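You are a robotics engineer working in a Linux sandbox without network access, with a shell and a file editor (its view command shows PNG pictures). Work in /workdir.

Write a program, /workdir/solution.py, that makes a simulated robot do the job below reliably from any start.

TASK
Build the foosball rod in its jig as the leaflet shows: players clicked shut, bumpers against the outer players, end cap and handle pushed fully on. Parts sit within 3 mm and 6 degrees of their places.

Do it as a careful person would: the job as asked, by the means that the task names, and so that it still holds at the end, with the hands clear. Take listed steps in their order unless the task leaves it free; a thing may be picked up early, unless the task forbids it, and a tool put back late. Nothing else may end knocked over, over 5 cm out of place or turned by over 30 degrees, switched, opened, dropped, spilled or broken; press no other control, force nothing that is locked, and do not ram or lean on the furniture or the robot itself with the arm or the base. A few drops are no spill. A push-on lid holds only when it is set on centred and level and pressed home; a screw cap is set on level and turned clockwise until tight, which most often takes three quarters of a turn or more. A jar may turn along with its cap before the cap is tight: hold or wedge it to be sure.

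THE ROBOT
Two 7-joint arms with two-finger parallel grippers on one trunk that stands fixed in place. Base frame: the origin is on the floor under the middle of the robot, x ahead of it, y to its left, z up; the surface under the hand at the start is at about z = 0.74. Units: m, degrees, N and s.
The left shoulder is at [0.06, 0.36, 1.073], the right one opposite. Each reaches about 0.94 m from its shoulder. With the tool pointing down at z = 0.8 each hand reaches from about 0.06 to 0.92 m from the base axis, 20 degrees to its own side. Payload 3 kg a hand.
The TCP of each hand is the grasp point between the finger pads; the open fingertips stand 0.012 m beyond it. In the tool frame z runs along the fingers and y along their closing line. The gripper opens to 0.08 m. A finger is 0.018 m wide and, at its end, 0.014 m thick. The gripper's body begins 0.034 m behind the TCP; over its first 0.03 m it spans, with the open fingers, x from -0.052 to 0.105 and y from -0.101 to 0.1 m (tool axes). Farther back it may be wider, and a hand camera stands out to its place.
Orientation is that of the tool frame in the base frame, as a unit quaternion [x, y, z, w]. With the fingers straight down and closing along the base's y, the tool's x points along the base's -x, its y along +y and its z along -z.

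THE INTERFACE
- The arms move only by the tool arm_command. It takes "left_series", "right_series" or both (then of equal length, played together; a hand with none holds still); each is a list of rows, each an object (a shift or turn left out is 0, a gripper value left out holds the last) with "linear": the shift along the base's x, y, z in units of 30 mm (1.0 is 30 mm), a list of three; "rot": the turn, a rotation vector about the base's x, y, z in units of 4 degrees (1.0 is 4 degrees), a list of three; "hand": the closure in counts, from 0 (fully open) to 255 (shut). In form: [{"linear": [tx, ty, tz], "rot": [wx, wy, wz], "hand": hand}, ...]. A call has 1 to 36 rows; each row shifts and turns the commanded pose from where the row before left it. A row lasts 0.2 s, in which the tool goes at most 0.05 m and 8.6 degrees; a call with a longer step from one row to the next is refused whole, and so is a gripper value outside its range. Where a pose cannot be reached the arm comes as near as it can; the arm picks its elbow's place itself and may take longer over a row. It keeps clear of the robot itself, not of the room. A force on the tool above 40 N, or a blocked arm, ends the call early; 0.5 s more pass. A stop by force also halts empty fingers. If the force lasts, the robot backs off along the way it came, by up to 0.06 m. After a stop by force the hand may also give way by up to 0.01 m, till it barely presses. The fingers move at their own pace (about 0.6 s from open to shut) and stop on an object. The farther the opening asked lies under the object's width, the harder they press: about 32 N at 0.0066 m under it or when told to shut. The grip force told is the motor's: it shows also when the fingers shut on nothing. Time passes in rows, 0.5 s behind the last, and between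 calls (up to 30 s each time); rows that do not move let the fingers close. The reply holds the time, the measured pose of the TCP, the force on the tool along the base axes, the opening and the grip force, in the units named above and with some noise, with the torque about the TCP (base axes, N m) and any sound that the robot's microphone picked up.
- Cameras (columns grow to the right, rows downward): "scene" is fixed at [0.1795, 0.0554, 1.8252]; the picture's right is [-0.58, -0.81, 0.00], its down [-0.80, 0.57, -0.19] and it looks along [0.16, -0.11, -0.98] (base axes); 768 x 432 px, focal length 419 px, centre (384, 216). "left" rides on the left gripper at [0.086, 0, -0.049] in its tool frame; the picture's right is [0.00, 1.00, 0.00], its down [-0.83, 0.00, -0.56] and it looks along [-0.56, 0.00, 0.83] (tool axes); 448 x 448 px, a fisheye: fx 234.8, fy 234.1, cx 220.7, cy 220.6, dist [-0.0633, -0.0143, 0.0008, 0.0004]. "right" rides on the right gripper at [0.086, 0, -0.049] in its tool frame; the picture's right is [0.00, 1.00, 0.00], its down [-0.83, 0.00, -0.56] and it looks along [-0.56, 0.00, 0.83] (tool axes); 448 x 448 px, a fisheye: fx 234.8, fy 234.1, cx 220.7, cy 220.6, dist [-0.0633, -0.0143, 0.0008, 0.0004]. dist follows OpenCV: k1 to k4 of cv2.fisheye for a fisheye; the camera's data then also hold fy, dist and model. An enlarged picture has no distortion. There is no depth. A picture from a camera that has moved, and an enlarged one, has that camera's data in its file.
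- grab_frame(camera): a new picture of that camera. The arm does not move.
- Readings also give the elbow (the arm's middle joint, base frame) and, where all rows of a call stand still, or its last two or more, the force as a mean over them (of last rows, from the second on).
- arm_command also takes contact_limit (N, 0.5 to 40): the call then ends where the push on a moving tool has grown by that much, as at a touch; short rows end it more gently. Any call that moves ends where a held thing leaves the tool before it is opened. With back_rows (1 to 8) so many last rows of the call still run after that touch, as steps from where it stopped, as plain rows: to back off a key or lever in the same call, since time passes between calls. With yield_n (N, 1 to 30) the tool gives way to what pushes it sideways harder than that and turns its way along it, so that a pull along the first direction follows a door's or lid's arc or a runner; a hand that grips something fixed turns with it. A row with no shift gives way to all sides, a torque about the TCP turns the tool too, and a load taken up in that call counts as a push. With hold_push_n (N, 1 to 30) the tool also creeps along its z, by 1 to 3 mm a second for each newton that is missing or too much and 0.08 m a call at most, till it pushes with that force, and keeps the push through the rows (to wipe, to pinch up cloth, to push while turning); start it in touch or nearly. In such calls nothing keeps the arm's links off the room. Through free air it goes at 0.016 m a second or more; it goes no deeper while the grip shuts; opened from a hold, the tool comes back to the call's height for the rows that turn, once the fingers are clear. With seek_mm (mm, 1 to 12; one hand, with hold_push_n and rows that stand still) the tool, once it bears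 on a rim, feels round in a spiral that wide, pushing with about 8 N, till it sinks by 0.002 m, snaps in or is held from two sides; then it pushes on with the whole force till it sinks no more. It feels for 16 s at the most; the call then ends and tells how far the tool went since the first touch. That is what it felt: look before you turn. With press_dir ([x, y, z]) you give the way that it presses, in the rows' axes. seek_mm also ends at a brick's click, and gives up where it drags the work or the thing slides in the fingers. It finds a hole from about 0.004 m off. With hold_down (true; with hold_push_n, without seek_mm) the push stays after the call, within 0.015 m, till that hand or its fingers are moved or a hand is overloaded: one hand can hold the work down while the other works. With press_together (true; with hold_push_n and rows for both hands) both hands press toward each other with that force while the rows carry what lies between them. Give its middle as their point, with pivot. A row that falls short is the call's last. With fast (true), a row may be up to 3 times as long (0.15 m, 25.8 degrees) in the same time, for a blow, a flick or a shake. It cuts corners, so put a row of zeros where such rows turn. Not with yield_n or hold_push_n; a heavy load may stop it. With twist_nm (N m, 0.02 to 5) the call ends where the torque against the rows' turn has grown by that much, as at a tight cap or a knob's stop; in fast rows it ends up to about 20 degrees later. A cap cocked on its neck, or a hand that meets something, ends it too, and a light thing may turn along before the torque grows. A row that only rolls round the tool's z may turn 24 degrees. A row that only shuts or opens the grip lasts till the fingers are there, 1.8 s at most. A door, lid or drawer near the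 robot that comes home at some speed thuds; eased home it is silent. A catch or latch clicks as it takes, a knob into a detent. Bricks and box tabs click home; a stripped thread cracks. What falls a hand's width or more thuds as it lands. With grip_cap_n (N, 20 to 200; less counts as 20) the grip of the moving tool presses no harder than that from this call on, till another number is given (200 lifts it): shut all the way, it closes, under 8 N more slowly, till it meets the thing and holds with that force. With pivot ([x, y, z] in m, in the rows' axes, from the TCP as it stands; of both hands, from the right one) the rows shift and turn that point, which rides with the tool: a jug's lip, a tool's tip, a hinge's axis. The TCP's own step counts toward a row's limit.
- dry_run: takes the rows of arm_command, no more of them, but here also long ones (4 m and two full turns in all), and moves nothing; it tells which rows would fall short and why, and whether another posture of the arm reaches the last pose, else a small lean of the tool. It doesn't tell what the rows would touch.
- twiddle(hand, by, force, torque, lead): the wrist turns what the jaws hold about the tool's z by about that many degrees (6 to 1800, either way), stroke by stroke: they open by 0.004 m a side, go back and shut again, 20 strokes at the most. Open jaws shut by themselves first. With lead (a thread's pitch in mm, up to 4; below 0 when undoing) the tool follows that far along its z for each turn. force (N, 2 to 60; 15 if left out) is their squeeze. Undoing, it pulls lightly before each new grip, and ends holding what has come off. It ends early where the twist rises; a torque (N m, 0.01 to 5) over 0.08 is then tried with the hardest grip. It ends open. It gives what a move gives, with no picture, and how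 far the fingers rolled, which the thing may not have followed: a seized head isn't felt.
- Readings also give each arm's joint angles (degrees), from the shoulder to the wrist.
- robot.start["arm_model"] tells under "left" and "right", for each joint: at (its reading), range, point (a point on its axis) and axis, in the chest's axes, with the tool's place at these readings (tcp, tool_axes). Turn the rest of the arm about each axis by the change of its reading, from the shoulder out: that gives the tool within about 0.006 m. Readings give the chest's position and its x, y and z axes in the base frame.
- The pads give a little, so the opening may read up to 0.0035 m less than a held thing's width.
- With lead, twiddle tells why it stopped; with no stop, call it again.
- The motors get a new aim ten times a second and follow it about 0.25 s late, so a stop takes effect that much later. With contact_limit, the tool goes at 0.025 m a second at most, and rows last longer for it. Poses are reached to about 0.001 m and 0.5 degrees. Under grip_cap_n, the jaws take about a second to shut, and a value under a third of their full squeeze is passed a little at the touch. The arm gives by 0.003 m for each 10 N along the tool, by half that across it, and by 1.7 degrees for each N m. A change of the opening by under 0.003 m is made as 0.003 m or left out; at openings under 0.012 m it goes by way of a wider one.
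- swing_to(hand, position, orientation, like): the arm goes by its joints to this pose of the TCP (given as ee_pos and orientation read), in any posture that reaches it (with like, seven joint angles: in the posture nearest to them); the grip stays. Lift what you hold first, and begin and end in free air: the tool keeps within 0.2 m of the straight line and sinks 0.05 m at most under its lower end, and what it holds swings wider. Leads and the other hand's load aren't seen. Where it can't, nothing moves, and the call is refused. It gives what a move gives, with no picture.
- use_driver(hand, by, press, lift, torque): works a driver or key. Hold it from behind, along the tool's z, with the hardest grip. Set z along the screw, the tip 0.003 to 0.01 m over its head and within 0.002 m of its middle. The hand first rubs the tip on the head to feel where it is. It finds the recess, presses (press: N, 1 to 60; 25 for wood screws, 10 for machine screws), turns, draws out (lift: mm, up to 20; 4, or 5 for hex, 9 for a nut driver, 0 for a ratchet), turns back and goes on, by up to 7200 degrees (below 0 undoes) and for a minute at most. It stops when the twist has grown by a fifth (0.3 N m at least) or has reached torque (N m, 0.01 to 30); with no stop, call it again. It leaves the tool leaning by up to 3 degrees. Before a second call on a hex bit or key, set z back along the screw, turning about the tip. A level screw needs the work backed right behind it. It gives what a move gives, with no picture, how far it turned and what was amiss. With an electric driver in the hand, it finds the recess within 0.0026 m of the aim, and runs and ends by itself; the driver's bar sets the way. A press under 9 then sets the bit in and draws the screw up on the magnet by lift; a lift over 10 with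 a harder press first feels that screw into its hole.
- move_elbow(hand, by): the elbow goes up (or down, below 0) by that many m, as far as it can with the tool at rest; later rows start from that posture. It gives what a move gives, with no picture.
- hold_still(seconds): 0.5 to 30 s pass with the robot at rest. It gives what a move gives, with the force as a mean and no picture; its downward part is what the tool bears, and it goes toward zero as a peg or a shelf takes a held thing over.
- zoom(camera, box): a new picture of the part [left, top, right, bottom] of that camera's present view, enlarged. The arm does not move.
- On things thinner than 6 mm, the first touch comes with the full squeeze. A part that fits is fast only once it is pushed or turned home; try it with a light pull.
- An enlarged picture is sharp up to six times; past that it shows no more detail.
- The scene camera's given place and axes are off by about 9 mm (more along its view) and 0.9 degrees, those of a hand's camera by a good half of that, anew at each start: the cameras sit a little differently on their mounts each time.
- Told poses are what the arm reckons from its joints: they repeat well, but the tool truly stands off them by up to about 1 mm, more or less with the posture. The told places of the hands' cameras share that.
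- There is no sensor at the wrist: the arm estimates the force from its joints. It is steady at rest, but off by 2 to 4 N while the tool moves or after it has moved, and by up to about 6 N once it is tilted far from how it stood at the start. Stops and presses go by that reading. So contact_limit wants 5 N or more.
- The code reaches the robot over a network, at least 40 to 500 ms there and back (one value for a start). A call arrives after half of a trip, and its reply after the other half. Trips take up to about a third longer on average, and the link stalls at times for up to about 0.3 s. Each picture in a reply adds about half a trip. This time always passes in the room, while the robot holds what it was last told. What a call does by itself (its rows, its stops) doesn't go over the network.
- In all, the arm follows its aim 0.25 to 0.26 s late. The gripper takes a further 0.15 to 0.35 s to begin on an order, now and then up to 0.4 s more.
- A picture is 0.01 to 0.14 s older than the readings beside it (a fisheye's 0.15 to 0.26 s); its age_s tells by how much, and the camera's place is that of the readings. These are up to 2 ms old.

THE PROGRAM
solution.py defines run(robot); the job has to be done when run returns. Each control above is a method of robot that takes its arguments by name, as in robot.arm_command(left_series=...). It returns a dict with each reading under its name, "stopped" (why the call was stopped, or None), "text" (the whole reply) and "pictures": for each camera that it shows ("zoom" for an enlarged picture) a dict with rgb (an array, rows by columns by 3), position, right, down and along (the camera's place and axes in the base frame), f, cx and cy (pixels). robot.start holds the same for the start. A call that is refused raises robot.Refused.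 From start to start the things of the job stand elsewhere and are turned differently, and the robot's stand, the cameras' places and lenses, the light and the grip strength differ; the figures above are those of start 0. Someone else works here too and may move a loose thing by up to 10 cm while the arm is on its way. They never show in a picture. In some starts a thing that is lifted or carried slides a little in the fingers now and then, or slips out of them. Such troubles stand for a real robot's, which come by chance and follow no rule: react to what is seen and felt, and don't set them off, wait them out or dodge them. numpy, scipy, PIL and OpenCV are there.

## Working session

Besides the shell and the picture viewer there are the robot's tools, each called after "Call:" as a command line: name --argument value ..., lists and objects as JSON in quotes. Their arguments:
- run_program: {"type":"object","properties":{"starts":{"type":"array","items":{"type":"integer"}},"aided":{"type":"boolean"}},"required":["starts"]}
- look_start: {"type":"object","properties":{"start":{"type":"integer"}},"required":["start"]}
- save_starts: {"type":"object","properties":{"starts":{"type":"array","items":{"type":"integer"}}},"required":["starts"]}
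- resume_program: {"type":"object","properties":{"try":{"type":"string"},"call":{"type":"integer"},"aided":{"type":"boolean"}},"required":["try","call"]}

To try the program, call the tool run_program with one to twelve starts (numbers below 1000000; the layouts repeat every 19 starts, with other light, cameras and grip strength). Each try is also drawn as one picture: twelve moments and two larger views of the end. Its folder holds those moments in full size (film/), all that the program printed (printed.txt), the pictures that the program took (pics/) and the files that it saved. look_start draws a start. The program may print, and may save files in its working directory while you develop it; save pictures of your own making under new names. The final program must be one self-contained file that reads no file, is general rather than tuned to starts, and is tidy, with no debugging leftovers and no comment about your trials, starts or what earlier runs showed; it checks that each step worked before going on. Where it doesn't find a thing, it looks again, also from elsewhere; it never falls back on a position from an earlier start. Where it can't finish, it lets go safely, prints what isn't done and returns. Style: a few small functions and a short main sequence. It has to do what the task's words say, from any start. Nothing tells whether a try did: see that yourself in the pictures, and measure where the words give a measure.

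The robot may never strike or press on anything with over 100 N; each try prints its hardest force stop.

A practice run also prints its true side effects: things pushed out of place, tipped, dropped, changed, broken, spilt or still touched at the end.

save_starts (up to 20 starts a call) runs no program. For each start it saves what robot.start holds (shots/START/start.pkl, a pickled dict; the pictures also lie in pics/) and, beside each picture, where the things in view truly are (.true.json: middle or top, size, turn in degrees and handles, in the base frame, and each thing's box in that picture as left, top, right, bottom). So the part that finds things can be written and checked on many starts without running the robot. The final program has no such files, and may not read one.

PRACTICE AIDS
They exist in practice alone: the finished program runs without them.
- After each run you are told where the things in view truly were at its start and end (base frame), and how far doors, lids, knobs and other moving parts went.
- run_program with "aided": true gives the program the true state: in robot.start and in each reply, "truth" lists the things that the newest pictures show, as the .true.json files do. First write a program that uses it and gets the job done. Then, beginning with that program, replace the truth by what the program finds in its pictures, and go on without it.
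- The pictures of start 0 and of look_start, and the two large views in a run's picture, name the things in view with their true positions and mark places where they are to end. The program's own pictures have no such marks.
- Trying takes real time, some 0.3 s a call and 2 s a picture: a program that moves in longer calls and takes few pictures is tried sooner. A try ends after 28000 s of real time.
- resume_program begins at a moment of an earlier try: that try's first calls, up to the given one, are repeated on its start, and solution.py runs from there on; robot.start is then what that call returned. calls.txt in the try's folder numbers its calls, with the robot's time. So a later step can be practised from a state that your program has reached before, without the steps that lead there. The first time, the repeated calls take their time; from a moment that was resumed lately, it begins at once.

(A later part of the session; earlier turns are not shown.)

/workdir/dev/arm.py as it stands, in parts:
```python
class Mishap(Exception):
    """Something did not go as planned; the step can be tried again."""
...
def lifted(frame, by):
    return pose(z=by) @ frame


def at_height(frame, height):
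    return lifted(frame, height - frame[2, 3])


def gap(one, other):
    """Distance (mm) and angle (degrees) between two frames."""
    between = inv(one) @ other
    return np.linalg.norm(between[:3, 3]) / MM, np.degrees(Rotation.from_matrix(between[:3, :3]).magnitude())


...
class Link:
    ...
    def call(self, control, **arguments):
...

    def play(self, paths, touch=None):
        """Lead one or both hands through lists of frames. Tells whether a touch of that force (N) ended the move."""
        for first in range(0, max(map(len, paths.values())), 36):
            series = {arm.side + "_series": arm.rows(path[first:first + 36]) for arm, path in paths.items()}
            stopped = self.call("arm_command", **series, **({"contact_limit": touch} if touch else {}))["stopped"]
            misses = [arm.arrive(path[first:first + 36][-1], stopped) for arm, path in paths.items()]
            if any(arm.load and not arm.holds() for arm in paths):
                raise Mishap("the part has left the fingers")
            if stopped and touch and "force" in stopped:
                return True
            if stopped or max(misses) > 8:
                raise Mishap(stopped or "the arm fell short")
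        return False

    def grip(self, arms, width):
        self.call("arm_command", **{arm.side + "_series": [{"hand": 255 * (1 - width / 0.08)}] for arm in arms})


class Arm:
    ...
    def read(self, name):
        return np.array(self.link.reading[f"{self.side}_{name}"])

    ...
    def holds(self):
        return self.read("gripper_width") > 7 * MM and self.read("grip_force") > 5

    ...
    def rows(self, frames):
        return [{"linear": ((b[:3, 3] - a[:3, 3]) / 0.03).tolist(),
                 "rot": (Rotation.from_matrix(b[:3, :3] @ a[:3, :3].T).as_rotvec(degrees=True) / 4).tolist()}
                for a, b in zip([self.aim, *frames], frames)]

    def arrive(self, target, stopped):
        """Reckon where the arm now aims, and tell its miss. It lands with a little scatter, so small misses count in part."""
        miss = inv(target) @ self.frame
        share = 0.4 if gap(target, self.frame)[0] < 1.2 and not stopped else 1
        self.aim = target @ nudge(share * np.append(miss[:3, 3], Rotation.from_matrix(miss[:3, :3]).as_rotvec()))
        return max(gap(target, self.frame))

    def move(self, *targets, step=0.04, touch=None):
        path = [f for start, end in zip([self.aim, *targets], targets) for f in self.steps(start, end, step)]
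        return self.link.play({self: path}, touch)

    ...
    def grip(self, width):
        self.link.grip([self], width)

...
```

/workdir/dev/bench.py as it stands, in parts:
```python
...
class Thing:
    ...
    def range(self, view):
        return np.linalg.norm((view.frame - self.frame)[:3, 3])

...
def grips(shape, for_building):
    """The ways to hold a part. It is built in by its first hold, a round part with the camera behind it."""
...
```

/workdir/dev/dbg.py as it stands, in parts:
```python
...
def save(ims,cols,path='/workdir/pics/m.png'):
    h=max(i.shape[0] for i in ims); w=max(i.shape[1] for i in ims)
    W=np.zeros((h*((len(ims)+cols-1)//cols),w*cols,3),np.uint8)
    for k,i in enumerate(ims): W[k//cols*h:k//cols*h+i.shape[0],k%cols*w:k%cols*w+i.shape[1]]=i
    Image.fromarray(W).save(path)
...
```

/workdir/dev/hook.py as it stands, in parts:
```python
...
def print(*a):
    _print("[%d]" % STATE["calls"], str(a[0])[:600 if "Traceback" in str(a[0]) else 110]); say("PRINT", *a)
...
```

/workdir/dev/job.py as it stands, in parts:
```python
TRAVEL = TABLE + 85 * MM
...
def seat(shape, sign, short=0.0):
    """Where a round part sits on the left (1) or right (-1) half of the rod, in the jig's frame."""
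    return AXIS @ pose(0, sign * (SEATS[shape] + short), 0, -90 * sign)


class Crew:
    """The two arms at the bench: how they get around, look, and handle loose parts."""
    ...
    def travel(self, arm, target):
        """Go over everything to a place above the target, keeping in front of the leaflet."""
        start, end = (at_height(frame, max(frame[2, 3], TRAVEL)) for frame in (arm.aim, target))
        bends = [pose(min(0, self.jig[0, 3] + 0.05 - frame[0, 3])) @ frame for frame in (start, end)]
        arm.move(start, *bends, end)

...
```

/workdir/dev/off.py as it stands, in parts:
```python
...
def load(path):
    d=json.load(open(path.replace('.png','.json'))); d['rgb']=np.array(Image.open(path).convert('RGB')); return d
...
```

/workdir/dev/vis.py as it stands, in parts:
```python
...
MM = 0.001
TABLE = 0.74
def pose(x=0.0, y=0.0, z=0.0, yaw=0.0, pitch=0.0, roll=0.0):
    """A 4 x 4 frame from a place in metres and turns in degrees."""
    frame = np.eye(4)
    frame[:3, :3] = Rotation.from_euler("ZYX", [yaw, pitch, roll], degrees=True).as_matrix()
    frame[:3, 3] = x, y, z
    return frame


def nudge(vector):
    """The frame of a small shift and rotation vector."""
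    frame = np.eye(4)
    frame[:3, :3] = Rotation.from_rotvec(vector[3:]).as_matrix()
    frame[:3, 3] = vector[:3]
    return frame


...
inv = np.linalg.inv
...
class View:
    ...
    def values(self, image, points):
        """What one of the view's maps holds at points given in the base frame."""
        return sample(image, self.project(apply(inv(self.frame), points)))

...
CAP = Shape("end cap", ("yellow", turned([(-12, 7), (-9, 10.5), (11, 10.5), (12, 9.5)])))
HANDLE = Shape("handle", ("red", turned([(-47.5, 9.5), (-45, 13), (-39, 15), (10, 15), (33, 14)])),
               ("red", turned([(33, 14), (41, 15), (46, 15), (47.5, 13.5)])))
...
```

```bash
cd /workdir && for s in 18 14 11; do echo "=== $s"; grep -n "PRINT\|STEP\|^\[.*take \|lay_down\|gone\|new " runs/026_start$s/log.txt | grep -v "fit take" | cut -c1-140 | head -62; done
```

```text
=== 18
1:[0 0s] STEP finding the jig
5:[16 26s] STEP finding the jig
8:[29 48s] STEP finding the parts
9:[44 69s]   new player back [ -9.9 470.2   0.   43.3   0.    0. ] err [-0.9 -0.7  0. ] yaw 0.5 tilt 0
10:[44 69s]   new player back [-175.9  246.     0.   142.1    0.     0. ] err [ 0.1 -0.5  0. ] yaw 0.3 tilt 0
11:[44 69s]   new player front [-120.8   -7.7    0.    78.9    0.     0. ] err [ 0.3 -0.5  0.5] yaw 0.1 tilt 0
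12:[44 69s]   new player front [-123.9 -397.     0.  -131.     0.     0. ] err [0.7 2.  0.5] yaw 0.2 tilt 0
13:[44 69s]   new player front [-115.1 -184.2    0.   -96.4    0.     0. ] err [0.1 0.7 0.5] yaw -0.2 tilt 0
14:[44 69s]   new handle [   0.2 -344.4   20.   101.4    0.     0. ] err [-0.3 -0.  -0. ] yaw -1.4 tilt 90
15:[44 69s]   new end cap [  -7.9  317.2   15.5 -117.3    0.     0. ] err [-0.7 -0.4 -0.5] yaw -2.1 tilt 89
16:[44 69s]   new bumper [ -21.  -244.3   17.   101.2    0.     0. ] err [ 0.2  0.  -0. ] yaw -0.7 tilt 90
17:[44 69s]   new bumper [ -45.2  239.    17.  -115.     0.     0. ] err [-0.7 -0.8 -0. ] yaw 0.2 tilt 90
18:[44 69s] STEP player back
19:[44 69s] take player back [-175.9  246.     0.   142.1    0.     0. ] left grip [  2.5 180. ] open 46 slide [0. 0. 0.]
20:[47 76s]   new bumper [-120.5  -94.    12.  -164.3    0.     0. ] err [-99.8 150.   -5. ] yaw 3.9 tilt 90
23:[54 85s] lay_down player back [-140.   200.     0.    89.8    0.     0. ]
25:[61 94s] take player back [-139.   202.     0.    89.4    0.     0. ] right grip [2.5 0. ] open 46 slide [0. 0. 0.]
26:[65 105s]   new bumper [-57.9 406.9  12.  -25.3   0.    0. ] err [-14.  167.1  -5. ] yaw -0.1 tilt 90
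34:[83 126s] STEP player back
35:[83 126s] take player back [ -9.9 470.2   0.   43.3   0.    0. ] left grip [2.5 0. ] open 46 slide [0. 0. 0.]
36:[87 134s]   gone bumper [-57.9 406.9  12.  -25.3   0.    0. ]
44:[108 157s] STEP player back
45:[112 167s]   new bumper [-100.9 -130.3   12.   167.3    0.     0. ] err [-80.1 113.7  -5. ] yaw -24.5 tilt 90
46:[116 177s]   gone bumper [-120.5  -94.    12.  -164.3    0.     0. ]
47:[123 192s]   new bumper [ 134.1 -134.2   12.    77.1    0.     0. ] err [154.9 110.6  -5. ] yaw -24.7 tilt 90
48:[139 228s]   gone bumper [ 134.1 -134.2   12.    77.1    0.     0. ]
49:[143 236s]   new player back [171.5 357.4   0.   65.6   0.    0. ] err [ -8.3 -17.6   0. ] yaw 2.8 tilt 0
50:[143 236s] take player back [171.5 357.4   0.   65.6   0.    0. ] left grip [2.5 0. ] open 46 slide [ 0. 95.  0.]
58:[166 274s] STEP making room for the rod
59:[166 274s] take handle [   1.5 -345.2   20.   102.1    0.     0. ] right grip [0. 0.] open 46 slide [0. 0. 0.]
62:[178 293s] lay_down handle [  80.  -360.    15.    89.8    0.     0. ]
64:[185 301s] take end cap [  -8.3  316.7   15.5 -116.5    0.     0. ] left grip [0. 0.] open 37 slide [0. 0. 0.]
67:[197 320s] lay_down end cap [-60.  360.   10.5 -90.2   0.    0. ]
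69:[204 329s] take bumper [ -21.4 -243.5   17.   104.     0.     0. ] right grip [-2.  0.] open 40 slide [0. 0. 0.]
72:[217 348s] lay_down bumper [ -80.  -280.    12.    89.8    0.     0. ]
74:[224 357s]   gone bumper [-100.9 -130.3   12.   167.3    0.     0. ]
75:[224 357s] take bumper [ -41.9  238.1   17.  -115.1    0.     0. ] left grip [-2.  0.] open 40 slide [0. 0. 0.]
78:[235 375s] lay_down bumper [-100.   280.    12.   -90.2    0.     0. ]
80:[242 384s] PRINT Traceback (most recent call last):
=== 14
1:[0 0s] STEP finding the jig
5:[16 25s] STEP finding the jig
8:[29 46s] STEP finding the parts
9:[44 65s]   new player back [ -2.1 464.9   0.  102.6   0.    0. ] err [ 1.  -1.2  0. ] yaw -0.2 tilt 0
10:[44 65s]   new player back [-155.3   59.5    0.   121.7    0.     0. ] err [ 0.7 -0.5  0. ] yaw -0.2 tilt 0
11:[44 65s]   new player front [-121.7 -279.8    0.   160.8    0.     0. ] err [-0.8  0.6  0.5] yaw -0.1 tilt 0
12:[44 65s]   new player back [ 169.8  314.8    0.  -169.8    0.     0. ] err [ 1.5 -1.9  0. ] yaw -0.7 tilt 0
13:[44 65s]   new player front [ 171.9 -279.9    0.    65.5    0.     0. ] err [ 1.6 -0.7  0.5] yaw -0.3 tilt 0
14:[44 65s]   new player front [-104.  -456.7    0.  -133.4    0.     0. ] err [-0.6  0.4  0.5] yaw -0.2 tilt 0
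15:[44 65s]   new handle [  42.5 -364.8   20.    87.9    0.     0. ] err [-0.7 -0.  -0. ] yaw 0.0 tilt 90
16:[44 65s]   new end cap [ -17.3  336.4   15.5 -106.9    0.     0. ] err [ 1.5 -1.  -0.5] yaw 1.2 tilt 89
17:[44 65s]   new bumper [  48.9 -262.3   17.    86.8    0.     0. ] err [ 0.4  0.5 -0. ] yaw -0.1 tilt 90
18:[44 65s]   new bumper [ -44.   254.5   17.  -103.3    0.     0. ] err [ 1.1  0.  -0. ] yaw 4.9 tilt 90
19:[44 65s] STEP player back
20:[44 65s] take player back [-155.3   59.5    0.   121.7    0.     0. ] right grip [2.5 0. ] open 46 slide [0. 0. 0.]
28:[67 97s] STEP player back
29:[67 97s] take player back [ -2.1 464.9   0.  102.6   0.    0. ] left grip [2.5 0. ] open 46 slide [0. 0. 0.]
37:[92 128s] STEP player back
38:[92 128s] take player back [ 169.8  314.8    0.  -169.8    0.     0. ] left grip [-57.   0.] open 38 slide [43. 74.  0.]
41:[102 146s] lay_down player back [100.  360.    0.  -90.2   0.    0. ]
43:[109 156s] take player back [100.8 358.5   0.  -89.9   0.    0. ] left grip [2.5 0. ] open 46 slide [0. 0. 0.]
60:[148 197s] STEP making room for the rod
61:[148 197s] take handle [  42.5 -364.8   20.    87.9    0.     0. ] right grip [0. 0.] open 46 slide [0. 0. 0.]
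64:[159 213s] lay_down handle [ 120.  -420.    15.    89.8    0.     0. ]
66:[166 221s]   new player back [-116.6 -438.5    0.  -163.1    0.     0. ] err [ -92.1 -304.7  -30. ] yaw 17.0 tilt 0
67:[166 221s] take end cap [ -17.6  336.6   15.5 -109.7    0.     0. ] left grip [0. 0.] open 37 slide [0. 0. 0.]
70:[177 238s] lay_down end cap [-80.  340.   10.5 -90.2   0.    0. ]
72:[184 246s] take bumper [  48.2 -260.5   17.    86.5    0.     0. ] right grip [-2.  0.] open 40 slide [0. 0. 0.]
75:[197 263s] lay_down bumper [ -60.  -220.    12.    89.8    0.     0. ]
77:[204 271s] take bumper [ -44.4  253.9   17.  -108.2    0.     0. ] left grip [-2.  0.] open 40 slide [0. 0. 0.]
80:[216 289s] lay_down bumper [-120.   260.    12.   -90.2    0.     0. ]
82:[223 296s] PRINT making room for the rod: there is no way to take the player front
84:[297 420s]   new player front [-102.3 -456.9    0.  -133.3    0.     0. ] err [1.  0.2 0.5] yaw -0.1 tilt 0
85:[297 420s] PRINT making room for the rod: there is no way to take the player front
87:[372 542s]   new player front [-102.3 -457.3    0.  -133.3    0.     0. ] err [ 1.  -0.2  0.5] yaw -0.2 tilt 0
88:[372 542s] PRINT making room for the rod: there is no way to take the player front
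90:[447 663s]   new player front [-102.1 -457.3    0.  -133.     0.     0. ] err [ 1.1 -0.1  0.5] yaw 0.2 tilt 0
91:[447 663s] PRINT making room for the rod: there is no way to take the player front
93:[522 786s]   new player front [-102.8 -456.8    0.  -133.3    0.     0. ] err [0.5 0.4 0.5] yaw -0.2 tilt 0
94:[522 786s] PRINT making room for the rod: there is no way to take the player front
96:[597 909s]   new player front [-102.9 -456.9    0.  -133.4    0.     0. ] err [0.4 0.2 0.5] yaw -0.2 tilt 0
97:[597 909s] PRINT making room for the rod: there is no way to take the player front
99:[650 992s]   new bumper [ -72.2 -393.3   12.   147.8    0.     0. ] err [ -10.3 -168.9    0. ] yaw -32.0 tilt 90
100:[672 1034s]   new player front [-102.7 -459.     0.  -133.     0.     0. ] err [ 0.5 -1.8  0.5] yaw 0.1 tilt 0
101:[672 1034s] take player front [-102.7 -459.     0.  -133.     0.     0. ] right grip [32.  0.] open 27 slide [0. 0. 0.]
102:[675 1041s]   gone bumper [ -72.2 -393.3   12.   147.8    0.     0. ]
103:[675 1041s] PRINT making room for the rod: the player front does not lie as expected
105:[681 1046s] PRINT making room for the rod: there is no way to take the player front
107:[690 1059s]   new player front [-103.1 -456.8    0.  -133.5    0.     0. ] err [0.2 0.2 0.5] yaw -0.4 tilt 0
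108:[690 1059s] PRINT making room for the rod: there is no way to take the player front
110:[699 1066s]   new player front [-103.  -456.8    0.  -133.3    0.     0. ] err [0.3 0.3 0.5] yaw -0.2 tilt 0
111:[699 1066s] PRINT making room for the rod: there is no way to take the player front
112:[699 1066s] PRINT Not done: making room for the rod and what follows it.
=== 11
1:[0 0s] STEP finding the jig
5:[16 26s] STEP finding the jig
8:[29 50s] STEP finding the parts
9:[44 71s]   new player back [-132.1  -37.2    0.   130.4    0.     0. ] err [0.3 0.4 0. ] yaw 0.6 tilt 0
10:[44 71s]   new player back [-129.7  138.1    0.    93.7    0.     0. ] err [0.1 0.9 0. ] yaw -0.1 tilt 0
11:[44 71s]   new player back [ 131.8  309.4    0.  -136.     0.     0. ] err [0.8 0.4 0. ] yaw 0.2 tilt 0
12:[44 71s]   new player front [ -60.8 -278.5    0.   -41.3    0.     0. ] err [1.6 0.3 0.5] yaw -0.1 tilt 0
13:[44 71s]   new player front [ 272.3 -249.4    0.    -2.8    0.     0. ] err [1.7 1.3 0.5] yaw 0.4 tilt 0
14:[44 71s]   new player front [ -99.8 -456.3    0.   -17.5    0.     0. ] err [1.8 0.1 0.5] yaw -0.3 tilt 0
15:[44 71s]   new handle [  30.6 -337.2   20.    83.7    0.     0. ] err [ 0.3  0.1 -0. ] yaw -1.1 tilt 90
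16:[44 71s]   new end cap [-34.3 400.1  15.5 -66.3   0.    0. ] err [-0.2  0.2 -0.5] yaw 4.9 tilt 89
17:[44 71s]   new bumper [  42.4 -234.6   17.    83.1    0.     0. ] err [ 0.6  0.8 -0. ] yaw -0.7 tilt 90
18:[44 71s]   new bumper [ -5.2 318.1  17.  -77.5   0.    0. ] err [ 0.1  0.3 -0. ] yaw -6.3 tilt 90
19:[44 71s] STEP player back
20:[44 71s] take player back [-132.1  -37.2    0.   130.4    0.     0. ] right grip [2.5 0. ] open 46 slide [0. 0. 0.]
28:[65 105s] STEP player back
29:[65 105s] take player back [-130.5  138.4    0.    93.2    0.     0. ] right grip [2.5 0. ] open 46 slide [0. 0. 0.]
37:[91 138s] STEP player back
38:[91 138s] take player back [ 131.8  309.4    0.  -136.     0.     0. ] left grip [-57.   0.] open 38 slide [-22.  39.   0.]
41:[105 163s] lay_down player back [180.  360.    0.  -45.2   0.    0. ]
43:[112 174s] take player back [180.5 361.2   0.  -45.1   0.    0. ] left grip [2.5 0. ] open 46 slide [0. 0. 0.]
51:[134 202s] STEP making room for the rod
52:[134 202s] take handle [  30.6 -337.2   20.    83.7    0.     0. ] right grip [0. 0.] open 46 slide [0. 0. 0.]
55:[146 221s] lay_down handle [ 100.  -340.    15.    89.8    0.     0. ]
57:[153 229s] take bumper [  41.6 -234.4   17.    84.     0.     0. ] right grip [-2.  0.] open 40 slide [0. 0. 0.]
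60:[163 242s] lay_down bumper [ -60.  -360.    12.    89.8    0.     0. ]
62:[170 251s] take bumper [ -5.9 317.1  17.  -75.3   0.    0. ] left grip [-2.  0.] open 40 slide [0. 0. 0.]
65:[182 271s] lay_down bumper [-60.  280.   12.  -90.2   0.    0. ]
67:[189 279s] STEP rod
76:[211 312s] STEP player front
77:[211 312s] take player front [ -62.  -279.2    0.   -41.1    0.     0. ] right grip [18.  0.] open 39 slide [0. 0. 0.]
87:[240 353s] STEP player front
88:[240 353s] take player front [ 271.6 -248.2    0.    -1.5    0.     0. ] right grip [18.  0.] open 46 slide [0. 0. 0.]
98:[265 388s] STEP player front
99:[265 388s] take player front [-100.5 -456.7    0.   -17.7    0.     0. ] right grip [18.  0.] open 46 slide [0. 0. 0.]
109:[294 425s] STEP left bumper
110:[294 425s] take bumper [-63.8 279.   12.  -90.    0.    0. ] left grip [-2.  0.] open 40 slide [0. 0. 0.]
121:[328 483s] STEP right bumper
122:[328 483s] take bumper [ -66.5 -361.    12.    88.7    0.     0. ] right grip [-2.  0.] open 40 slide [0. 0. 0.]
131:[363 540s] STEP end cap
132:[363 540s] take end cap [-33.7 400.6  15.5 -70.2   0.    0. ] left grip [0. 0.] open 37 slide [0. 0. 0.]
141:[397 587s] STEP handle
142:[397 587s] take handle [ 104.8 -340.1   15.    89.5    0.     0. ] right grip [0. 0.] open 46 slide [0. 0. 0.]
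164:[458 666s] PRINT handle: the arm fell short
166:[562 835s] PRINT handle: no handle was seen
168:[666 1000s] PRINT handle: no handle was seen
170:[770 1167s] PRINT handle: no handle was seen
172:[874 1338s] PRINT handle: no handle was seen
174:[978 1506s] PRINT handle: no handle was seen
176:[1082 1674s] PRINT handle: no handle was seen
178:[1186 1844s] PRINT handle: no handle was seen
180:[1290 2010s] PRINT handle: no handle was seen
182:[1394 2177s] PRINT handle: no handle was seen
183:[1394 2177s] PRINT Not done: handle and what follows it.
```

```bash
cd /workdir && cat dev/shot.py dev/t2.py dev/dbg.py dev/t4.py build.sh; sed -n 19,33p runs/026_start5/log.txt | cut -c1-170
```

```text
"""pictures by call number: shot.py RUN call call ... (crop=N for centre crop)"""
import sys,glob; sys.path.insert(0,'/workdir/dev')
from dbg import *
def pics(run):
    calls=[int(l.split()[0]) for l in open(f'/workdir/runs/{run}/calls.txt') if 'grab_frame' in l]
    files=[f for f in sorted(glob.glob(f'/workdir/runs/{run}/pics/*.png'),key=lambda f:int(f.split('/')[-1].split('_')[0])) if not f.split('/')[-1].startswith('000')]
    return dict(zip(calls,files))
if __name__=='__main__':
    P=pics(sys.argv[1]); ims=[]
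    for c in sys.argv[2:]:
        k=max(x for x in P if x<=int(c)); im=load(P[k])['rgb'][::-1,::-1].copy(); cv2.putText(im,str(k),(5,20),0,0.7,(255,255,0),2); ims.append(im)
    save(ims,4)
import sys,time; sys.path.insert(0,'/workdir/dev')
from data import *
import types
S=types.ModuleType('S'); exec(open('/workdir/dev/vis.py').read()+open('/workdir/dev/arm.py').read(),S.__dict__)
def view(p,mount,width=0.08):
    v=S.View(p,np.eye(4)); cam=v.frame.copy(); v.frame=cam@mount
    C=np.eye(4); C[:3,:3]=np.column_stack([[0,1,0],[-0.829,0,-0.559],[-0.559,0,0.829]]); C[:3,3]=[0.086,0,-0.049]
    hand=cam@S.inv(C)@S.pose(pitch=180)
    for turn in (0,180): v.blank([v.clear],S.FINGER,hand@S.pose(yaw=turn)@S.pose(y=width/2),3)
    return v
def views_of(d): return [view(p,d[s][1]) for s in ('left','right') for p in d[s][2][6:]]
if __name__=='__main__':
  ims=[]
  for s in range(19,38):
    if s==22: continue
    d=survey(s); V=views_of(d); jig=d['right'][0]; t0=time.time()
    for v in V: v.blank([v.unexplained['wood']],S.JIG,jig,4)
    T={t['name']:t for t in d['truth']}
    f=S.search(S.LEAFLET_EDGE,V,jig,0.003,np.arange(-27,28,1.5),4*S.MM)
    L=T['leaflet']; E=S.pose(*L['centre'][:2],0.74,L['yaw']+90)@S.pose(-0.0965)
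    print(s,'leaf',[round(float(x[0]),2) for x in f[:3]],six(S.inv(E)@f[0][1])[[0,1,3]],end=' ')
    f=S.search(S.ROD_REST,V,jig,0.008,np.arange(-20,21,1.5))
    L=T['rod rest']; E=S.pose(*L['centre'][:2],0.74,L['yaw']+90)
    R,q,_=S.refine(S.ROD_REST,f[0][1],V,(5,5,0,0,0,2))
    print('rest',[round(float(x[0]),2) for x in f[:3]],six(S.inv(E)@f[0][1])[[0,1,3]],six(S.inv(E)@R)[[0,1,3]],round(q,2),end=' ')
    L=T['steel rod']; E=S.pose(*L['centre'],L['yaw'])
    Q,q,_=S.refine(S.ROD,R@S.pose(z=0.028),V,(3,10,0,0,0,0.5),reaches=(8,5,3,2,1.2))
    print('rod',six(S.inv(E)@Q)[[0,1,3]],round(q,2),round(time.time()-t0,1))
    if s==19:
        ims=[overlay(S,v,[(S.ROD_REST,R),(S.ROD,Q)],sc=2) for v in V[:1]]+[cv2.resize((V[0].rgb*(0.4+0.6*V[0].clear[...,None])).astype('u1'),None,fx=2,fy=2)]
  save([i[::-1,::-1] for i in ims],2)
import numpy as np, cv2, json, glob, pickle
from PIL import Image
def load(path):
    d=json.load(open(path.replace('.png','.json'))); d['rgb']=np.array(Image.open(path).convert('RGB')); return d
def overlay(S,v,items,sc=2,reach=1.0,crop=False):
    im=cv2.resize(v.lens['rgb'],None,fx=sc,fy=sc,interpolation=cv2.INTER_CUBIC); U=[]
    for shape,T in items:
        pl=S.inv(v.frame)@T
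        p,n,s,t=v.borders(shape,pl,reach*S.MM)[:4]
        u=v.project(S.apply(pl,p)); e=abs(((u-s)*n).sum(1)); U.append(u)
        for uu,tt,ee in zip(u,t,e):
            cv2.circle(im,tuple(np.round(((uu+.5)*sc-.5)*16).astype(int)),10,(0,0,255) if tt>.4 and ee<1.2 else (255,0,0),-1,cv2.LINE_AA,4)
    if crop:
        U=np.vstack(U); c=(U.min(0)+U.max(0))/2*sc; h=(np.ptp(U,axis=0).max()/2+12)*sc
        im=cv2.resize(cv2.getRectSubPix(im,(int(2*h),int(2*h)),tuple(c)),(crop,crop),interpolation=cv2.INTER_AREA)
    return im
def save(ims,cols,path='/workdir/pics/m.png'):
    h=max(i.shape[0] for i in ims); w=max(i.shape[1] for i in ims)
    W=np.zeros((h*((len(ims)+cols-1)//cols),w*cols,3),np.uint8)
    for k,i in enumerate(ims): W[k//cols*h:k//cols*h+i.shape[0],k%cols*w:k%cols*w+i.shape[1]]=i
    Image.fromarray(W).save(path)
def six(T):
    from scipy.spatial.transform import Rotation
    return np.round(np.r_[T[:3,3]*1000,Rotation.from_matrix(T[:3,:3]).as_euler('ZYX',degrees=True)],2)
np.set_printoptions(suppress=True,linewidth=160)
from t2 import *
exec(open("/workdir/dev/bench.py").read(),S.__dict__)
NAMES={'player back':S.BACK,'striped player front':S.FRONT,'rubber bumper':S.BUMPER,'end cap':S.CAP,'rod handle':S.HANDLE}
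def err(th,d):
    c=S.apply(th.frame,[-0.012*(th.shape in (S.FRONT,S.BACK)),0,0])
    near=min([t for t in d['truth'] if t['name'] in NAMES and S.TELLTALE[NAMES[t['name']]]==S.TELLTALE[th.shape]],key=lambda t:np.hypot(*(t['centre']-c)[:2]))
    return np.hypot(*(near['centre']-c)[:2])*1000,(six(th.frame)[3]-near['yaw']+90)%180-90,near
rows=[]
for s in range(19,38):
    if s==22: continue
    d=survey(s); V=views_of(d); jig=d['right'][0]; t0=time.time()
    T={t['name']:t for t in d['truth']}
    B=S.Bench(jig)
    L=T['rod rest']; R=S.pose(*L['centre'][:2],0.74,L['yaw']+90); B.fixed+=[S.Thing(S.ROD_REST,R),S.Thing(S.ROD_REST,R)]; B.rod=S.Thing(S.ROD,R@S.pose(z=0.028))
    for n,sh in zip(('short parts rest','long parts rest'),S.RESTS): B.fixed.append(S.Thing(sh,S.pose(*T[n]['centre'][:2],0.74,T[n]['yaw'])))
    def LOG(th,score,share,view):
        e,a,near=err(th,d)
        st=S.Thing(S.FRONT,th.frame).shows(view,'stripe',view.maps)
        rows.append((s,th.shape.name,e,a,near['name'],score,share,th.shows(view,S.TELLTALE[th.shape],view.unexplained),st,th.range(view),th.visible(view)))
    S.LOG=LOG
    B.observe(V)
    good=[th for th in B.loose if err(th,d)[0]<8 and NAMES[err(th,d)[2]['name']] is th.shape]
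    print(s,len(B.loose),len(good),'missing',[(t['name'],np.round(np.subtract(t['centre'],jig[:3,3])[:2],2)) for t in d['truth'] if t['name'] in NAMES and not any(err(th,d)[2] is t for th in good)],'false',[(th.shape.name,six(S.inv(jig)@th.frame)[:2]) for th in B.loose if th not in good],round(time.time()-t0,1))
    print('     ',[(th.shape.name[:3],round((six(th.frame)[3]-six(min(B.fixed[3:],key=lambda r:S.gap(r.frame,th.frame)[0]).frame)[3]+90)%180-90)) for th in B.loose if th.shape not in (S.BACK,S.FRONT)])
#!/bin/bash
cd /workdir && cat dev/vis.py dev/arm.py dev/bench.py dev/job.py > solution.py && if [ "$1" != final ]; then cat dev/hook.py >> solution.py; fi && python -c "import solution"
[44 82s] STEP player back
[44 82s] take player back [-117.5  112.2    0.    71.5    0.     0. ] right grip [-57.   0.] open 38 slide [0. 0. 0.]
[50 98s]   fit take player back d [-0.1  0.6  0.  -0.5  0.   0. ] share 0.00 err [37.6 54.6  0. ] yaw 0.2 tilt 0
[50 98s] PRINT player back: the player back is no longer under the hand
[50 98s] recover 
[56 106s] PRINT player back: there is no way to take the player back
[56 106s] recover 
[62 129s] PRINT player back: there is no way to take the player back
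[62 129s] recover 
[68 156s] take player back [-118.6  113.2    0.    71.6    0.     0. ] right grip [-57.   0.] open 38 slide [0. 0. 0.]
[71 160s]   gone player back [-118.6  113.2    0.    71.6    0.     0. ]
[71 160s]   new player back [-157.2   58.1    0.    70.8    0.     0. ] err [-0.4 -0.7  0. ] yaw -0.2 tilt 0
[71 160s] PRINT player back: the player back does not lie as expected
[71 160s] recover 
[77 168s] take player back [-157.2   58.1    0.    70.8    0.     0. ] right grip [2.5 0. ] open 46 slide [0. 0. 0.]
```

```bash
cd /workdir && python - <<'E'
import pickle,numpy as np
L=pickle.load(open('runs/026_start0/looks.pkl','rb'))
np.set_printoptions(precision=5,suppress=True)
for l in L:
    if l['call'] in (17,18,19,20,21,22,23,24,25,26,27,28,29,30,31,32,33,34,35,36,487,520): print(l['call'],l['side'],l['jig'][:3,3],l['who'])
print([ (t['name'],t['centre']) for t in L[-1]['truth']])
E
sed -n 528,542p runs/026_start0/calls.txt; cat dev/exp13.py | head -50
```

```text
19 right [ 0.51031 -0.15003  0.74   ] view
21 right [ 0.51031 -0.15003  0.74   ] view
23 right [ 0.51031 -0.15003  0.74   ] view
25 right [ 0.51031 -0.15003  0.74   ] view
27 right [ 0.51031 -0.15003  0.74   ] view
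29 right [ 0.51031 -0.15003  0.74   ] view
33 right [ 0.50974 -0.15036  0.74   ] view
35 right [ 0.50974 -0.15036  0.74   ] view
487 left [ 0.51031 -0.15003  0.74   ] look_at_load
520 right [ 0.50974 -0.15036  0.74   ] look_at_load
[('player back', [0.498, -0.15, 0.778]), ('player back', [0.498, -0.021, 0.778]), ('player back', [0.499, -0.28, 0.778]), ('steel rod', [0.51, -0.149, 0.781]), ('rubber bumper', [0.509, 0.008, 0.78]), ('rubber bumper', [0.511, -0.306, 0.78]), ('end cap', [0.509, 0.186, 0.78]), ('striped player front', [0.498, -0.15, 0.787]), ('striped player front', [0.498, -0.021, 0.787]), ('striped player front', [0.499, -0.28, 0.787]), ('rod handle', [0.51, -0.565, 0.781]), ('short parts rest', [0.518, 0.161, 0.744]), ('long parts rest', [0.538, -0.448, 0.744]), ('rod rest', [0.625, -0.127, 0.754]), ('leaflet', [0.803, -0.09, 0.873])]
528 738.8 s arm_command
529 739.7 s arm_command
530 741.2 s arm_command
531 742.4 s arm_command
532 743.4 s arm_command
533 745.4 s arm_command
534 746.6 s arm_command
535 747.4 s arm_command
536 749.6 s arm_command
537 751.2 s arm_command
538 752.5 s arm_command
539 753.3 s arm_command
540 755.5 s arm_command
541 762.7 s arm_command
542 763.9 s arm_command


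def find_jig(views):
    found = [(score, frame, view) for view in views for frame, score in search(JIG, view, TABLE + 0.018, range(-21, 22, 3), 5 * MM)[:1]]
    _, frame, view = max(found, key=lambda f: f[0])
    return refine(JIG, frame, [view], (20, 20, 0, 0, 0, 3), reaches=(10, 6, 4, 2, 1.5))[:2]


def park(arm, jig):
    return pose(0.42, np.clip(jig[1, 3] + 0.5 * arm.sign, -0.6, 0.6), 0.98)

CAL = ((0.13, 0.2, -150, 15), (0.1, 0.24, -85, 0), (0.0, 0.2, -50, 20), (-0.02, 0.19, 0, -5), (0.07, 0.27, 0, 20), (0.14, 0.19, 35, 5))

def calibrate(arm, jig):
    views = []
    for y, distance, yaw, pitch in CAL:
        target = gaze(apply(jig, [-0.01, y * arm.sign, 0.025]), distance, yaw * arm.sign, pitch)
        s = arm.move(target)
        if s or gap(arm.frame, target)[0] > 3: print("short", arm.side, y, distance, s, gap(arm.frame, target))
        views.append(arm.look())
    for reaches in ((12, 9, 6, 4, 3), (3, 2, 1.2, 0.8)):
        jig, share, mount = refine(JIG, jig, views, (20, 20, 0, 0, 0, 3), (5, 5, 5, 0.6, 0.6, 0.6), reaches)
        arm.mount = arm.mount @ mount
        for view in views:
            view.frame = view.frame @ mount
    print(arm.side, numbers(jig).round(4)[[0, 1, 3]], round(share, 2))
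    return jig, views


def run(robot):
    import pickle
    link = Link(robot)
    left, right = Arm(link, "left"), Arm(link, "right")
    jig, share = find_jig([View(robot.start["pictures"][s], np.eye(4)) for s in ("left", "right")])
    out = {"truth": []}
    right.move(park(right, jig))
    for arm in (left, right):
        j, views = calibrate(arm, jig)
        for x, y, distance, pitch in ((0.2, 0.25, 0.38, -3), (0.02, 0.16, 0.34, 17), (0.03, 0.45, 0.34, 17)):
            target = gaze(apply(jig, [x, y * arm.sign, 0]), distance, 0, pitch)
            s = arm.move(target)
            if s or gap(arm.frame, target)[0] > 3: print("short", arm.side, x, y, s, gap(arm.frame, target))
            views.append(arm.look()); out["truth"].append(link.reading.get("truth"))
        out[arm.side] = (j, arm.mount, [v.lens for v in views])
        arm.move(park(arm, jig))
    pickle.dump(out, open("survey.pkl", "wb"))
```

```bash
cd /workdir && python - <<'E'
import re
s=open('dev/arm.py').read()
old=s[s.index("    def play(self"):s.index("    def grip(self, arms")]
new='''    def play(self, paths, touch=None):
        """Lead one or both hands through lists of frames. Tells whether a touch of that force (N) held them back."""
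        for first in range(0, max(map(len, paths.values())), 36):
            series = {arm.side + "_series": arm.rows(path[first:first + 36]) for arm, path in paths.items()}
            stopped = self.call("arm_command", **series, **({"contact_limit": touch} if touch else {}))["stopped"]
            miss = max(arm.arrive(path[first:first + 36][-1], stopped, touch) for arm, path in paths.items())
            if any(arm.load and not arm.holds() for arm in paths):
                raise Mishap("the part has left the fingers")
            if touch and ("force" in stopped if stopped else miss > 3):
                return True
            if stopped or miss > 8:
                raise Mishap(stopped or "the arm fell short")
        return False

'''
s=s.replace(old,new)
old=s[s.index("    def arrive(self"):s.index("    def move(self")]
new='''    def arrive(self, target, stopped, pressing):
        """Reckon where the arm now aims, and tell its miss. It lands with a little scatter, so small misses count in part."""
        miss = inv(target) @ self.frame
        share = 1 if stopped else 0 if pressing else 0.4 if gap(target, self.frame)[0] < 1.2 else 1
        self.aim = target @ nudge(share * np.append(miss[:3, 3], Rotation.from_matrix(miss[:3, :3]).as_rotvec()))
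        return max(gap(target, self.frame))

'''
s=s.replace(old,new)
open('dev/arm.py','w').write(s)
E
cat > dev/exp14.py <<'E'

def tr(crew, tag):
    T = crew.link.call("grab_frame", camera="scene")["truth"]
    print(tag, sorted([(round(t["centre"][1]*1000+150), t["name"].split()[-1], round(t["centre"][2]*1000)) for t in T if t["name"] in ("striped player front","rubber bumper","end cap","rod handle","steel rod")]))
def run(robot):
    crew = Crew(robot)
    crew.jig = crew.left.jig = crew.right.jig = pose(0.51, -0.15, TABLE)
    ends = {crew.left: CAP, crew.right: HANDLE}
    touch = {arm: arm.jig @ seat(shape, arm.sign) @ pose(shape.low[0] - 9 * MM, 0, 3 * MM) for arm, shape in ends.items()}
    for arm, frame in touch.items():
        crew.travel(arm, frame @ pose(-14 * MM))
        arm.grip(0)
        arm.move(frame @ pose(-14 * MM, 0, 30 * MM))
        arm.move(frame @ pose(-14 * MM), step=4 * MM, touch=8)
    tr(crew, "before")
    at = -14
    for to in (0, 3, 6, 8, 10, 12, 13, 14):
        series = {arm.side + "_series": [{"linear": [0, -arm.sign * (to - at) / 30 / 4, 0]}] * 4 + [{}] * 3 for arm in crew.arms}
        r = crew.link.call("arm_command", **series); at = to
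        print(to, r["stopped"], [l for l in r["text"].split("\n") if "heard" in l], [(np.round((inv(touch[a]) @ a.frame)[0, 3] * 1000, 1), a.read("contact_force")[1]) for a in crew.arms])
        if r["stopped"]: break
    tr(crew, "pressed")
    crew.link.call("arm_command", **{arm.side + "_series": [{"linear": [0, arm.sign * 28 / 30 / 8, 0]}] * 8 for arm in crew.arms})
    for arm in crew.arms:
        arm.aim = arm.frame; arm.move(at_height(arm.aim, TRAVEL))
    tr(crew, "released")
    L, R = crew.arms
    for arm, shape in ends.items():
        g = arm.jig @ seat(shape, arm.sign) @ grips(shape, True)[0].frame
        crew.travel(arm, g); arm.grip(0.046); arm.move(lifted(g, 0.02)); arm.move(g, step=4 * MM, touch=8); arm.grip(0)
        print(arm.read("gripper_width"))
    for k in range(6):
        r = crew.link.call("arm_command", left_series=[{"linear": [0, 1.5 / 30 / 2, 0]}] * 2 + [{}] * 3)
        print("pull", 1.5 * (k + 1), [(np.round(a.frame[1, 3] * 1000 + 150, 1), a.read("contact_force")[1]) for a in crew.arms])
    tr(crew, "pulled")
    for k in range(8):
        r = crew.link.call("arm_command", left_series=[{"linear": [0, -3 / 30 / 2, 0]}] * 2 + [{}] * 3)
        print("push", 3 * (k + 1), [l for l in r["text"].split("\n") if "heard" in l], [(np.round(a.frame[1, 3] * 1000 + 150, 1), a.read("contact_force")[1]) for a in crew.arms])
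    tr(crew, "pushed")
E
cat dev/vis.py dev/arm.py dev/bench.py dev/job.py dev/exp14.py > solution.py
```

```text
(no output)
```

Call:
resume_program --try "026_start0" --call 532 --aided true

```text
start 0: the program ran to its end; ended at 813 s after 48 calls; force stops 0; side effects: sr tip is still touched; sr grip is still touched; picture: runs/027_start0/film.png
truly, at the start (base frame, m): player back middle [0.372, 0.227, 0.748], turned -76.0 degrees; player back middle [0.554, 0.283, 0.748], turned 89.0 degrees; player back middle [0.402, 0.117, 0.748], turned 98.0 degrees; steel rod middle [0.625, -0.127, 0.768], turned 3.0 degrees; rubber bumper middle [0.523, 0.117, 0.757], turned 95.0 degrees; rubber bumper middle [0.526, -0.379, 0.757], turned 9.0 degrees; end cap middle [0.516, 0.203, 0.756], turned -85.0 degrees; striped player front middle [0.438, -0.432, 0.745], turned -66.0 degrees; striped player front middle [0.384, -0.354, 0.745], turned -79.0 degrees; striped player front middle [0.447, -0.56, 0.745], turned -161.0 degrees; rod handle middle [0.543, -0.48, 0.76], turned 100.0 degrees; short parts rest middle [0.52, 0.161, 0.744], turned -85.0 degrees; rod rest middle [0.625, -0.127, 0.754], turned -87.0 degrees; long parts rest middle [0.538, -0.448, 0.744], turned -81.0 degrees; lid middle [0.97, 0.39, 0.893], turned -80.0 degrees; leaflet middle [0.803, -0.09, 0.873], turned -97.0 degrees
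truly, at the end (base frame, m): player back middle [0.498, -0.151, 0.778], turned -90.0 degrees; player back middle [0.498, -0.02, 0.778], turned -90.0 degrees; player back middle [0.498, -0.28, 0.778], turned -90.0 degrees; steel rod middle [0.51, -0.152, 0.781], turned 0.0 degrees; rubber bumper middle [0.51, 0.006, 0.78], turned -179.0 degrees; rubber bumper middle [0.511, -0.31, 0.78], turned 0.0 degrees; end cap middle [0.511, 0.183, 0.78], turned 170.0 degrees; striped player front middle [0.498, -0.151, 0.787], turned -90.0 degrees; striped player front middle [0.498, -0.02, 0.787], turned -90.0 degrees; striped player front middle [0.498, -0.28, 0.787], turned -90.0 degrees; rod handle middle [0.51, -0.489, 0.781], turned 0.0 degrees; short parts rest middle [0.518, 0.161, 0.744], turned -85.0 degrees; long parts rest middle [0.538, -0.448, 0.744], turned -81.0 degrees; rod rest middle [0.625, -0.127, 0.754], turned -87.0 degrees; leaflet middle [0.803, -0.09, 0.873], turned -97.0 degrees
float64(-11.4))]
6 None [] [(np.float64(0.4), np.float64(15.1)), (np.float64(-0.3), np.float64(-17.4))]
8 None [] [(np.float64(0.5), np.float64(20.6)), (np.float64(-0.3), np.float64(-22.7))]
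10 None [] [(np.float64(0.3), np.float64(24.4)), (np.float64(0.2), np.float64(-28.4))]
12 None [] [(np.float64(0.5), np.float64(28.5)), (np.float64(0.0), np.float64(-31.1))]
13 None [] [(np.float64(0.5), np.float64(30.3)), (np.float64(0.1), np.float64(-33.8))]
14 None [] [(np.float64(0.4), np.float64(32.5)), (np.float64(0.2), np.float64(-37.0))]
pressed [(-337, 'handle', 782), (-157, 'bumper', 781), (-130, 'front', 787), (0, 'front', 787), (0, 'rod', 781), (130, 'front', 787), (158, 'bumper', 780), (336, 'cap', 779)]
released [(-337, 'handle', 781), (-157, 'bumper', 780), (-130, 'front', 787), (0, 'front', 787), (0, 'rod', 781), (130, 'front', 787), (157, 'bumper', 780), (336, 'cap', 780)]
0.02
0.0288
pull 1.5 [(np.float64(337.7), np.float64(-2.5)), (np.float64(-337.4), np.float64(1.3))]
pull 3.0 [(np.float64(339.4), np.float64(-3.2)), (np.float64(-337.4), np.float64(0.9))]
pull 4.5 [(np.float64(341.1), np.float64(-3.8)), (np.float64(-337.5), np.float64(1.2))]
pull 6.0 [(np.float64(342.2), np.float64(-3.6)), (np.float64(-337.5), np.float64(1.0))]
pull 7.5 [(np.float64(344.1), np.float64(-3.7)), (np.float64(-337.4), np.float64(1.0))]
pull 9.0 [(np.float64(346.3), np.float64(-3.7)), (np.float64(-337.4), np.float64(1.2))]
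pulled [(-337, 'handle', 781), (-158, 'bumper', 780), (-130, 'front', 787), (0, 'front', 787), (0, 'rod', 781), (130, 'front', 787), (157, 'bumper', 780), (346, 'cap', 781)]
push 3 [] [(np.float64(342.8), np.float64(-2.7)), (np.float64(-337.4), np.float64(1.0))]
push 6 [] [(np.float64(339.8), np.float64(-2.2)), (np.float64(-337.4), np.float64(0.8))]
push 9 [] [(np.float64(337.1), np.float64(-2.3)), (np.float64(-337.4), np.float64(0.8))]
push 12 [] [(np.float64(335.4), np.float64(0.8)), (np.float64(-338.2), np.float64(-1.6))]
push 15 [] [(np.float64(334.3), np.float64(6.5)), (np.float64(-339.2), np.float64(-2.9))]
push 18 [] [(np.float64(334.1), np.float64(12.4)), (np.float64(-339.3), np.float64(-3.6))]
push 21 [] [(np.float64(333.9), np.float64(19.0)), (np.float64(-339.5), np.float64(-4.1))]
push 24 [] [(np.float64(332.7), np.float64(24.1)), (np.float64(-339.5), np.float64(-4.5))]
pushed [(-339, 'handle', 781), (-160, 'bumper', 780), (-130, 'front', 787), (-2, 'rod', 781), (-1, 'front', 787), (130, 'front', 787), (156, 'bumper', 780), (333, 'cap', 780)]
```

```bash
cd /workdir && ls runs | head -60 | tr '\n' ' '; ls runs/018*/pics runs/001*/pics | head -60 | tr '\n' ' '; ls pics; cat runs/021*/printed.txt | cut -c1-200 | head -40
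```

```text
001_start0 003_start0 004_start0 005_start0 006_start0 007_start0 008_start0 008_start11 008_start14 009_start18 010_start0 011_start0 012_start0 013_start0 014_start0 015_start0 016_start0 017_start0 018_start0 019_start0 020_start0 021_start0 022_start19 022_start20 022_start21 022_start22 022_start23 022_start24 022_start25 022_start26 022_start27 022_start28 023_start29 023_start30 023_start31 023_start32 023_start33 023_start34 023_start35 023_start36 023_start37 024_start0 024_start11 024_start18 025_start0 025_start11 025_start18 026_start0 026_start11 026_start14 026_start18 026_start5 027_start0 runs/001_start0/pics: 000_left.json 000_left.png 000_right.json 000_right.png 000_scene.json 000_scene.png 001_zoom.json 001_zoom.png 002_zoom.json 002_zoom.png 003_zoom.json 003_zoom.png 004_zoom.json 004_zoom.png 005_zoom.json 005_zoom.png 006_zoom.json 006_zoom.png 007_zoom.json 007_zoom.png 008_zoom.json 008_zoom.png 009_zoom.json 009_zoom.png 010_zoom.json 010_zoom.png 011_zoom.json 011_zoom.png 012_zoom.json 012_zoom.png 013_zoom.json 013_zoom.png  runs/018_start0/pics: 000_left.json 000_left.png 000_right.json 000_right.png 000_scene.json 000_scene.png 003_right.json 003_right.png 004_zoom.json 004_zoom.png 005_zoom.json 005_zoom.png 006_zoom.json 006_zoom.png 007_zoom.json 007_zoom.png 009_zoom.json 009_zoom.png 023_left.json 023_left.png 024_zoom.json 024_zoom.png 025_zoom.json 025_zoom.png 036_right.json all0.png
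all1.png
all2.png
layouts.png
m.png
m2.png
0 [ 1.3 12.1  1.9] | -6 [ 0.9 12.6  1.1] | -12 [ 1.1 11.9  1.4] | -18 [ 0.5 12.6 -0.2] | -24 [ 0.4 12.2  1. ] | 
   truth end cap [0.511, 0.184, 0.781] 1.0 90 [0.768, 0.793]
-12 [-0.5 15.   2.1] | -6 [ 0.4 15.5  1.6] | 0 [ 1.8 14.5  1.3] | 6 [ 0.6 13.8  1.3] | 12 [ 0.3 12.4  2.7] | 18 [ 1.3 13.6  2.6] | 24 [ 0.5 13.6  1.4] | 
   truth end cap [0.51, 0.184, 0.78] -179.0 90 [0.766, 0.793]
-24 [ 0.6 18.3  0.8] | -18 [ 1.4 17.3  0.4] | -12 [ 0.  17.7  0.4] | -6 [ 0.5 19.8  0.9] | 0 [ 1.4 17.3  1.7] | 6 [ 1.9 17.5  3.1] | 12 [ 0.4 14.1  1.8] | 18 [-0.9 15.8  2.5] | 24 [ 0.2 14.1  2.4] | 
   truth end cap [0.51, 0.184, 0.78] -179.0 89 [0.766, 0.794]
-24 [ 0.1 15.6  2.4] | -18 [ 1.1 16.2  2.3] | -12 [ 0.2 16.8 -0.5] | -6 [ 0.1 16.2  0.3] | 0 [ 1.2 16.6 -0.2] | 6 [ 1.  15.4  0.2] | 12 [-0.8 15.6  3.6] | 18 [-1.5 14.8  3. ] | 24 [-0.4 14.5  1.8] | 
   truth end cap [0.51, 0.184, 0.78] -180.0 90 [0.766, 0.794]
pull       t=551.1 l [508.6  196.2  783.5  -90.08   0.02  24.16] F [0.4, -3.9, 2.0] T [0.29, -0.03, 0.18] w 0.02 32.1  
   truth steel rod [0.51, -0.151, 0.781] 0.0 90 [0.771, 0.791]
   truth end cap [0.51, 0.194, 0.78] -180.0 90 [0.766, 0.794]
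```

```bash
cd /workdir && python - <<'E'
import sys; sys.path.insert(0,'dev')
from dbg import *
import glob
F=sorted(glob.glob('runs/018_start0/pics/*zoom.png'))
print(F,[Image.open(f).size for f in F])
ims=[np.array(Image.open(f).convert('RGB').resize((560,560)))[::-1,::-1] for f in F[:6]]
save(ims,3)
E
```

```text
['runs/018_start0/pics/004_zoom.png', 'runs/018_start0/pics/005_zoom.png', 'runs/018_start0/pics/006_zoom.png', 'runs/018_start0/pics/007_zoom.png', 'runs/018_start0/pics/009_zoom.png', 'runs/018_start0/pics/024_zoom.png', 'runs/018_start0/pics/025_zoom.png', 'runs/018_start0/pics/037_zoom.png'] [(448, 448), (448, 448), (448, 448), (448, 448), (448, 448), (448, 448), (448, 448), (448, 448)]
```

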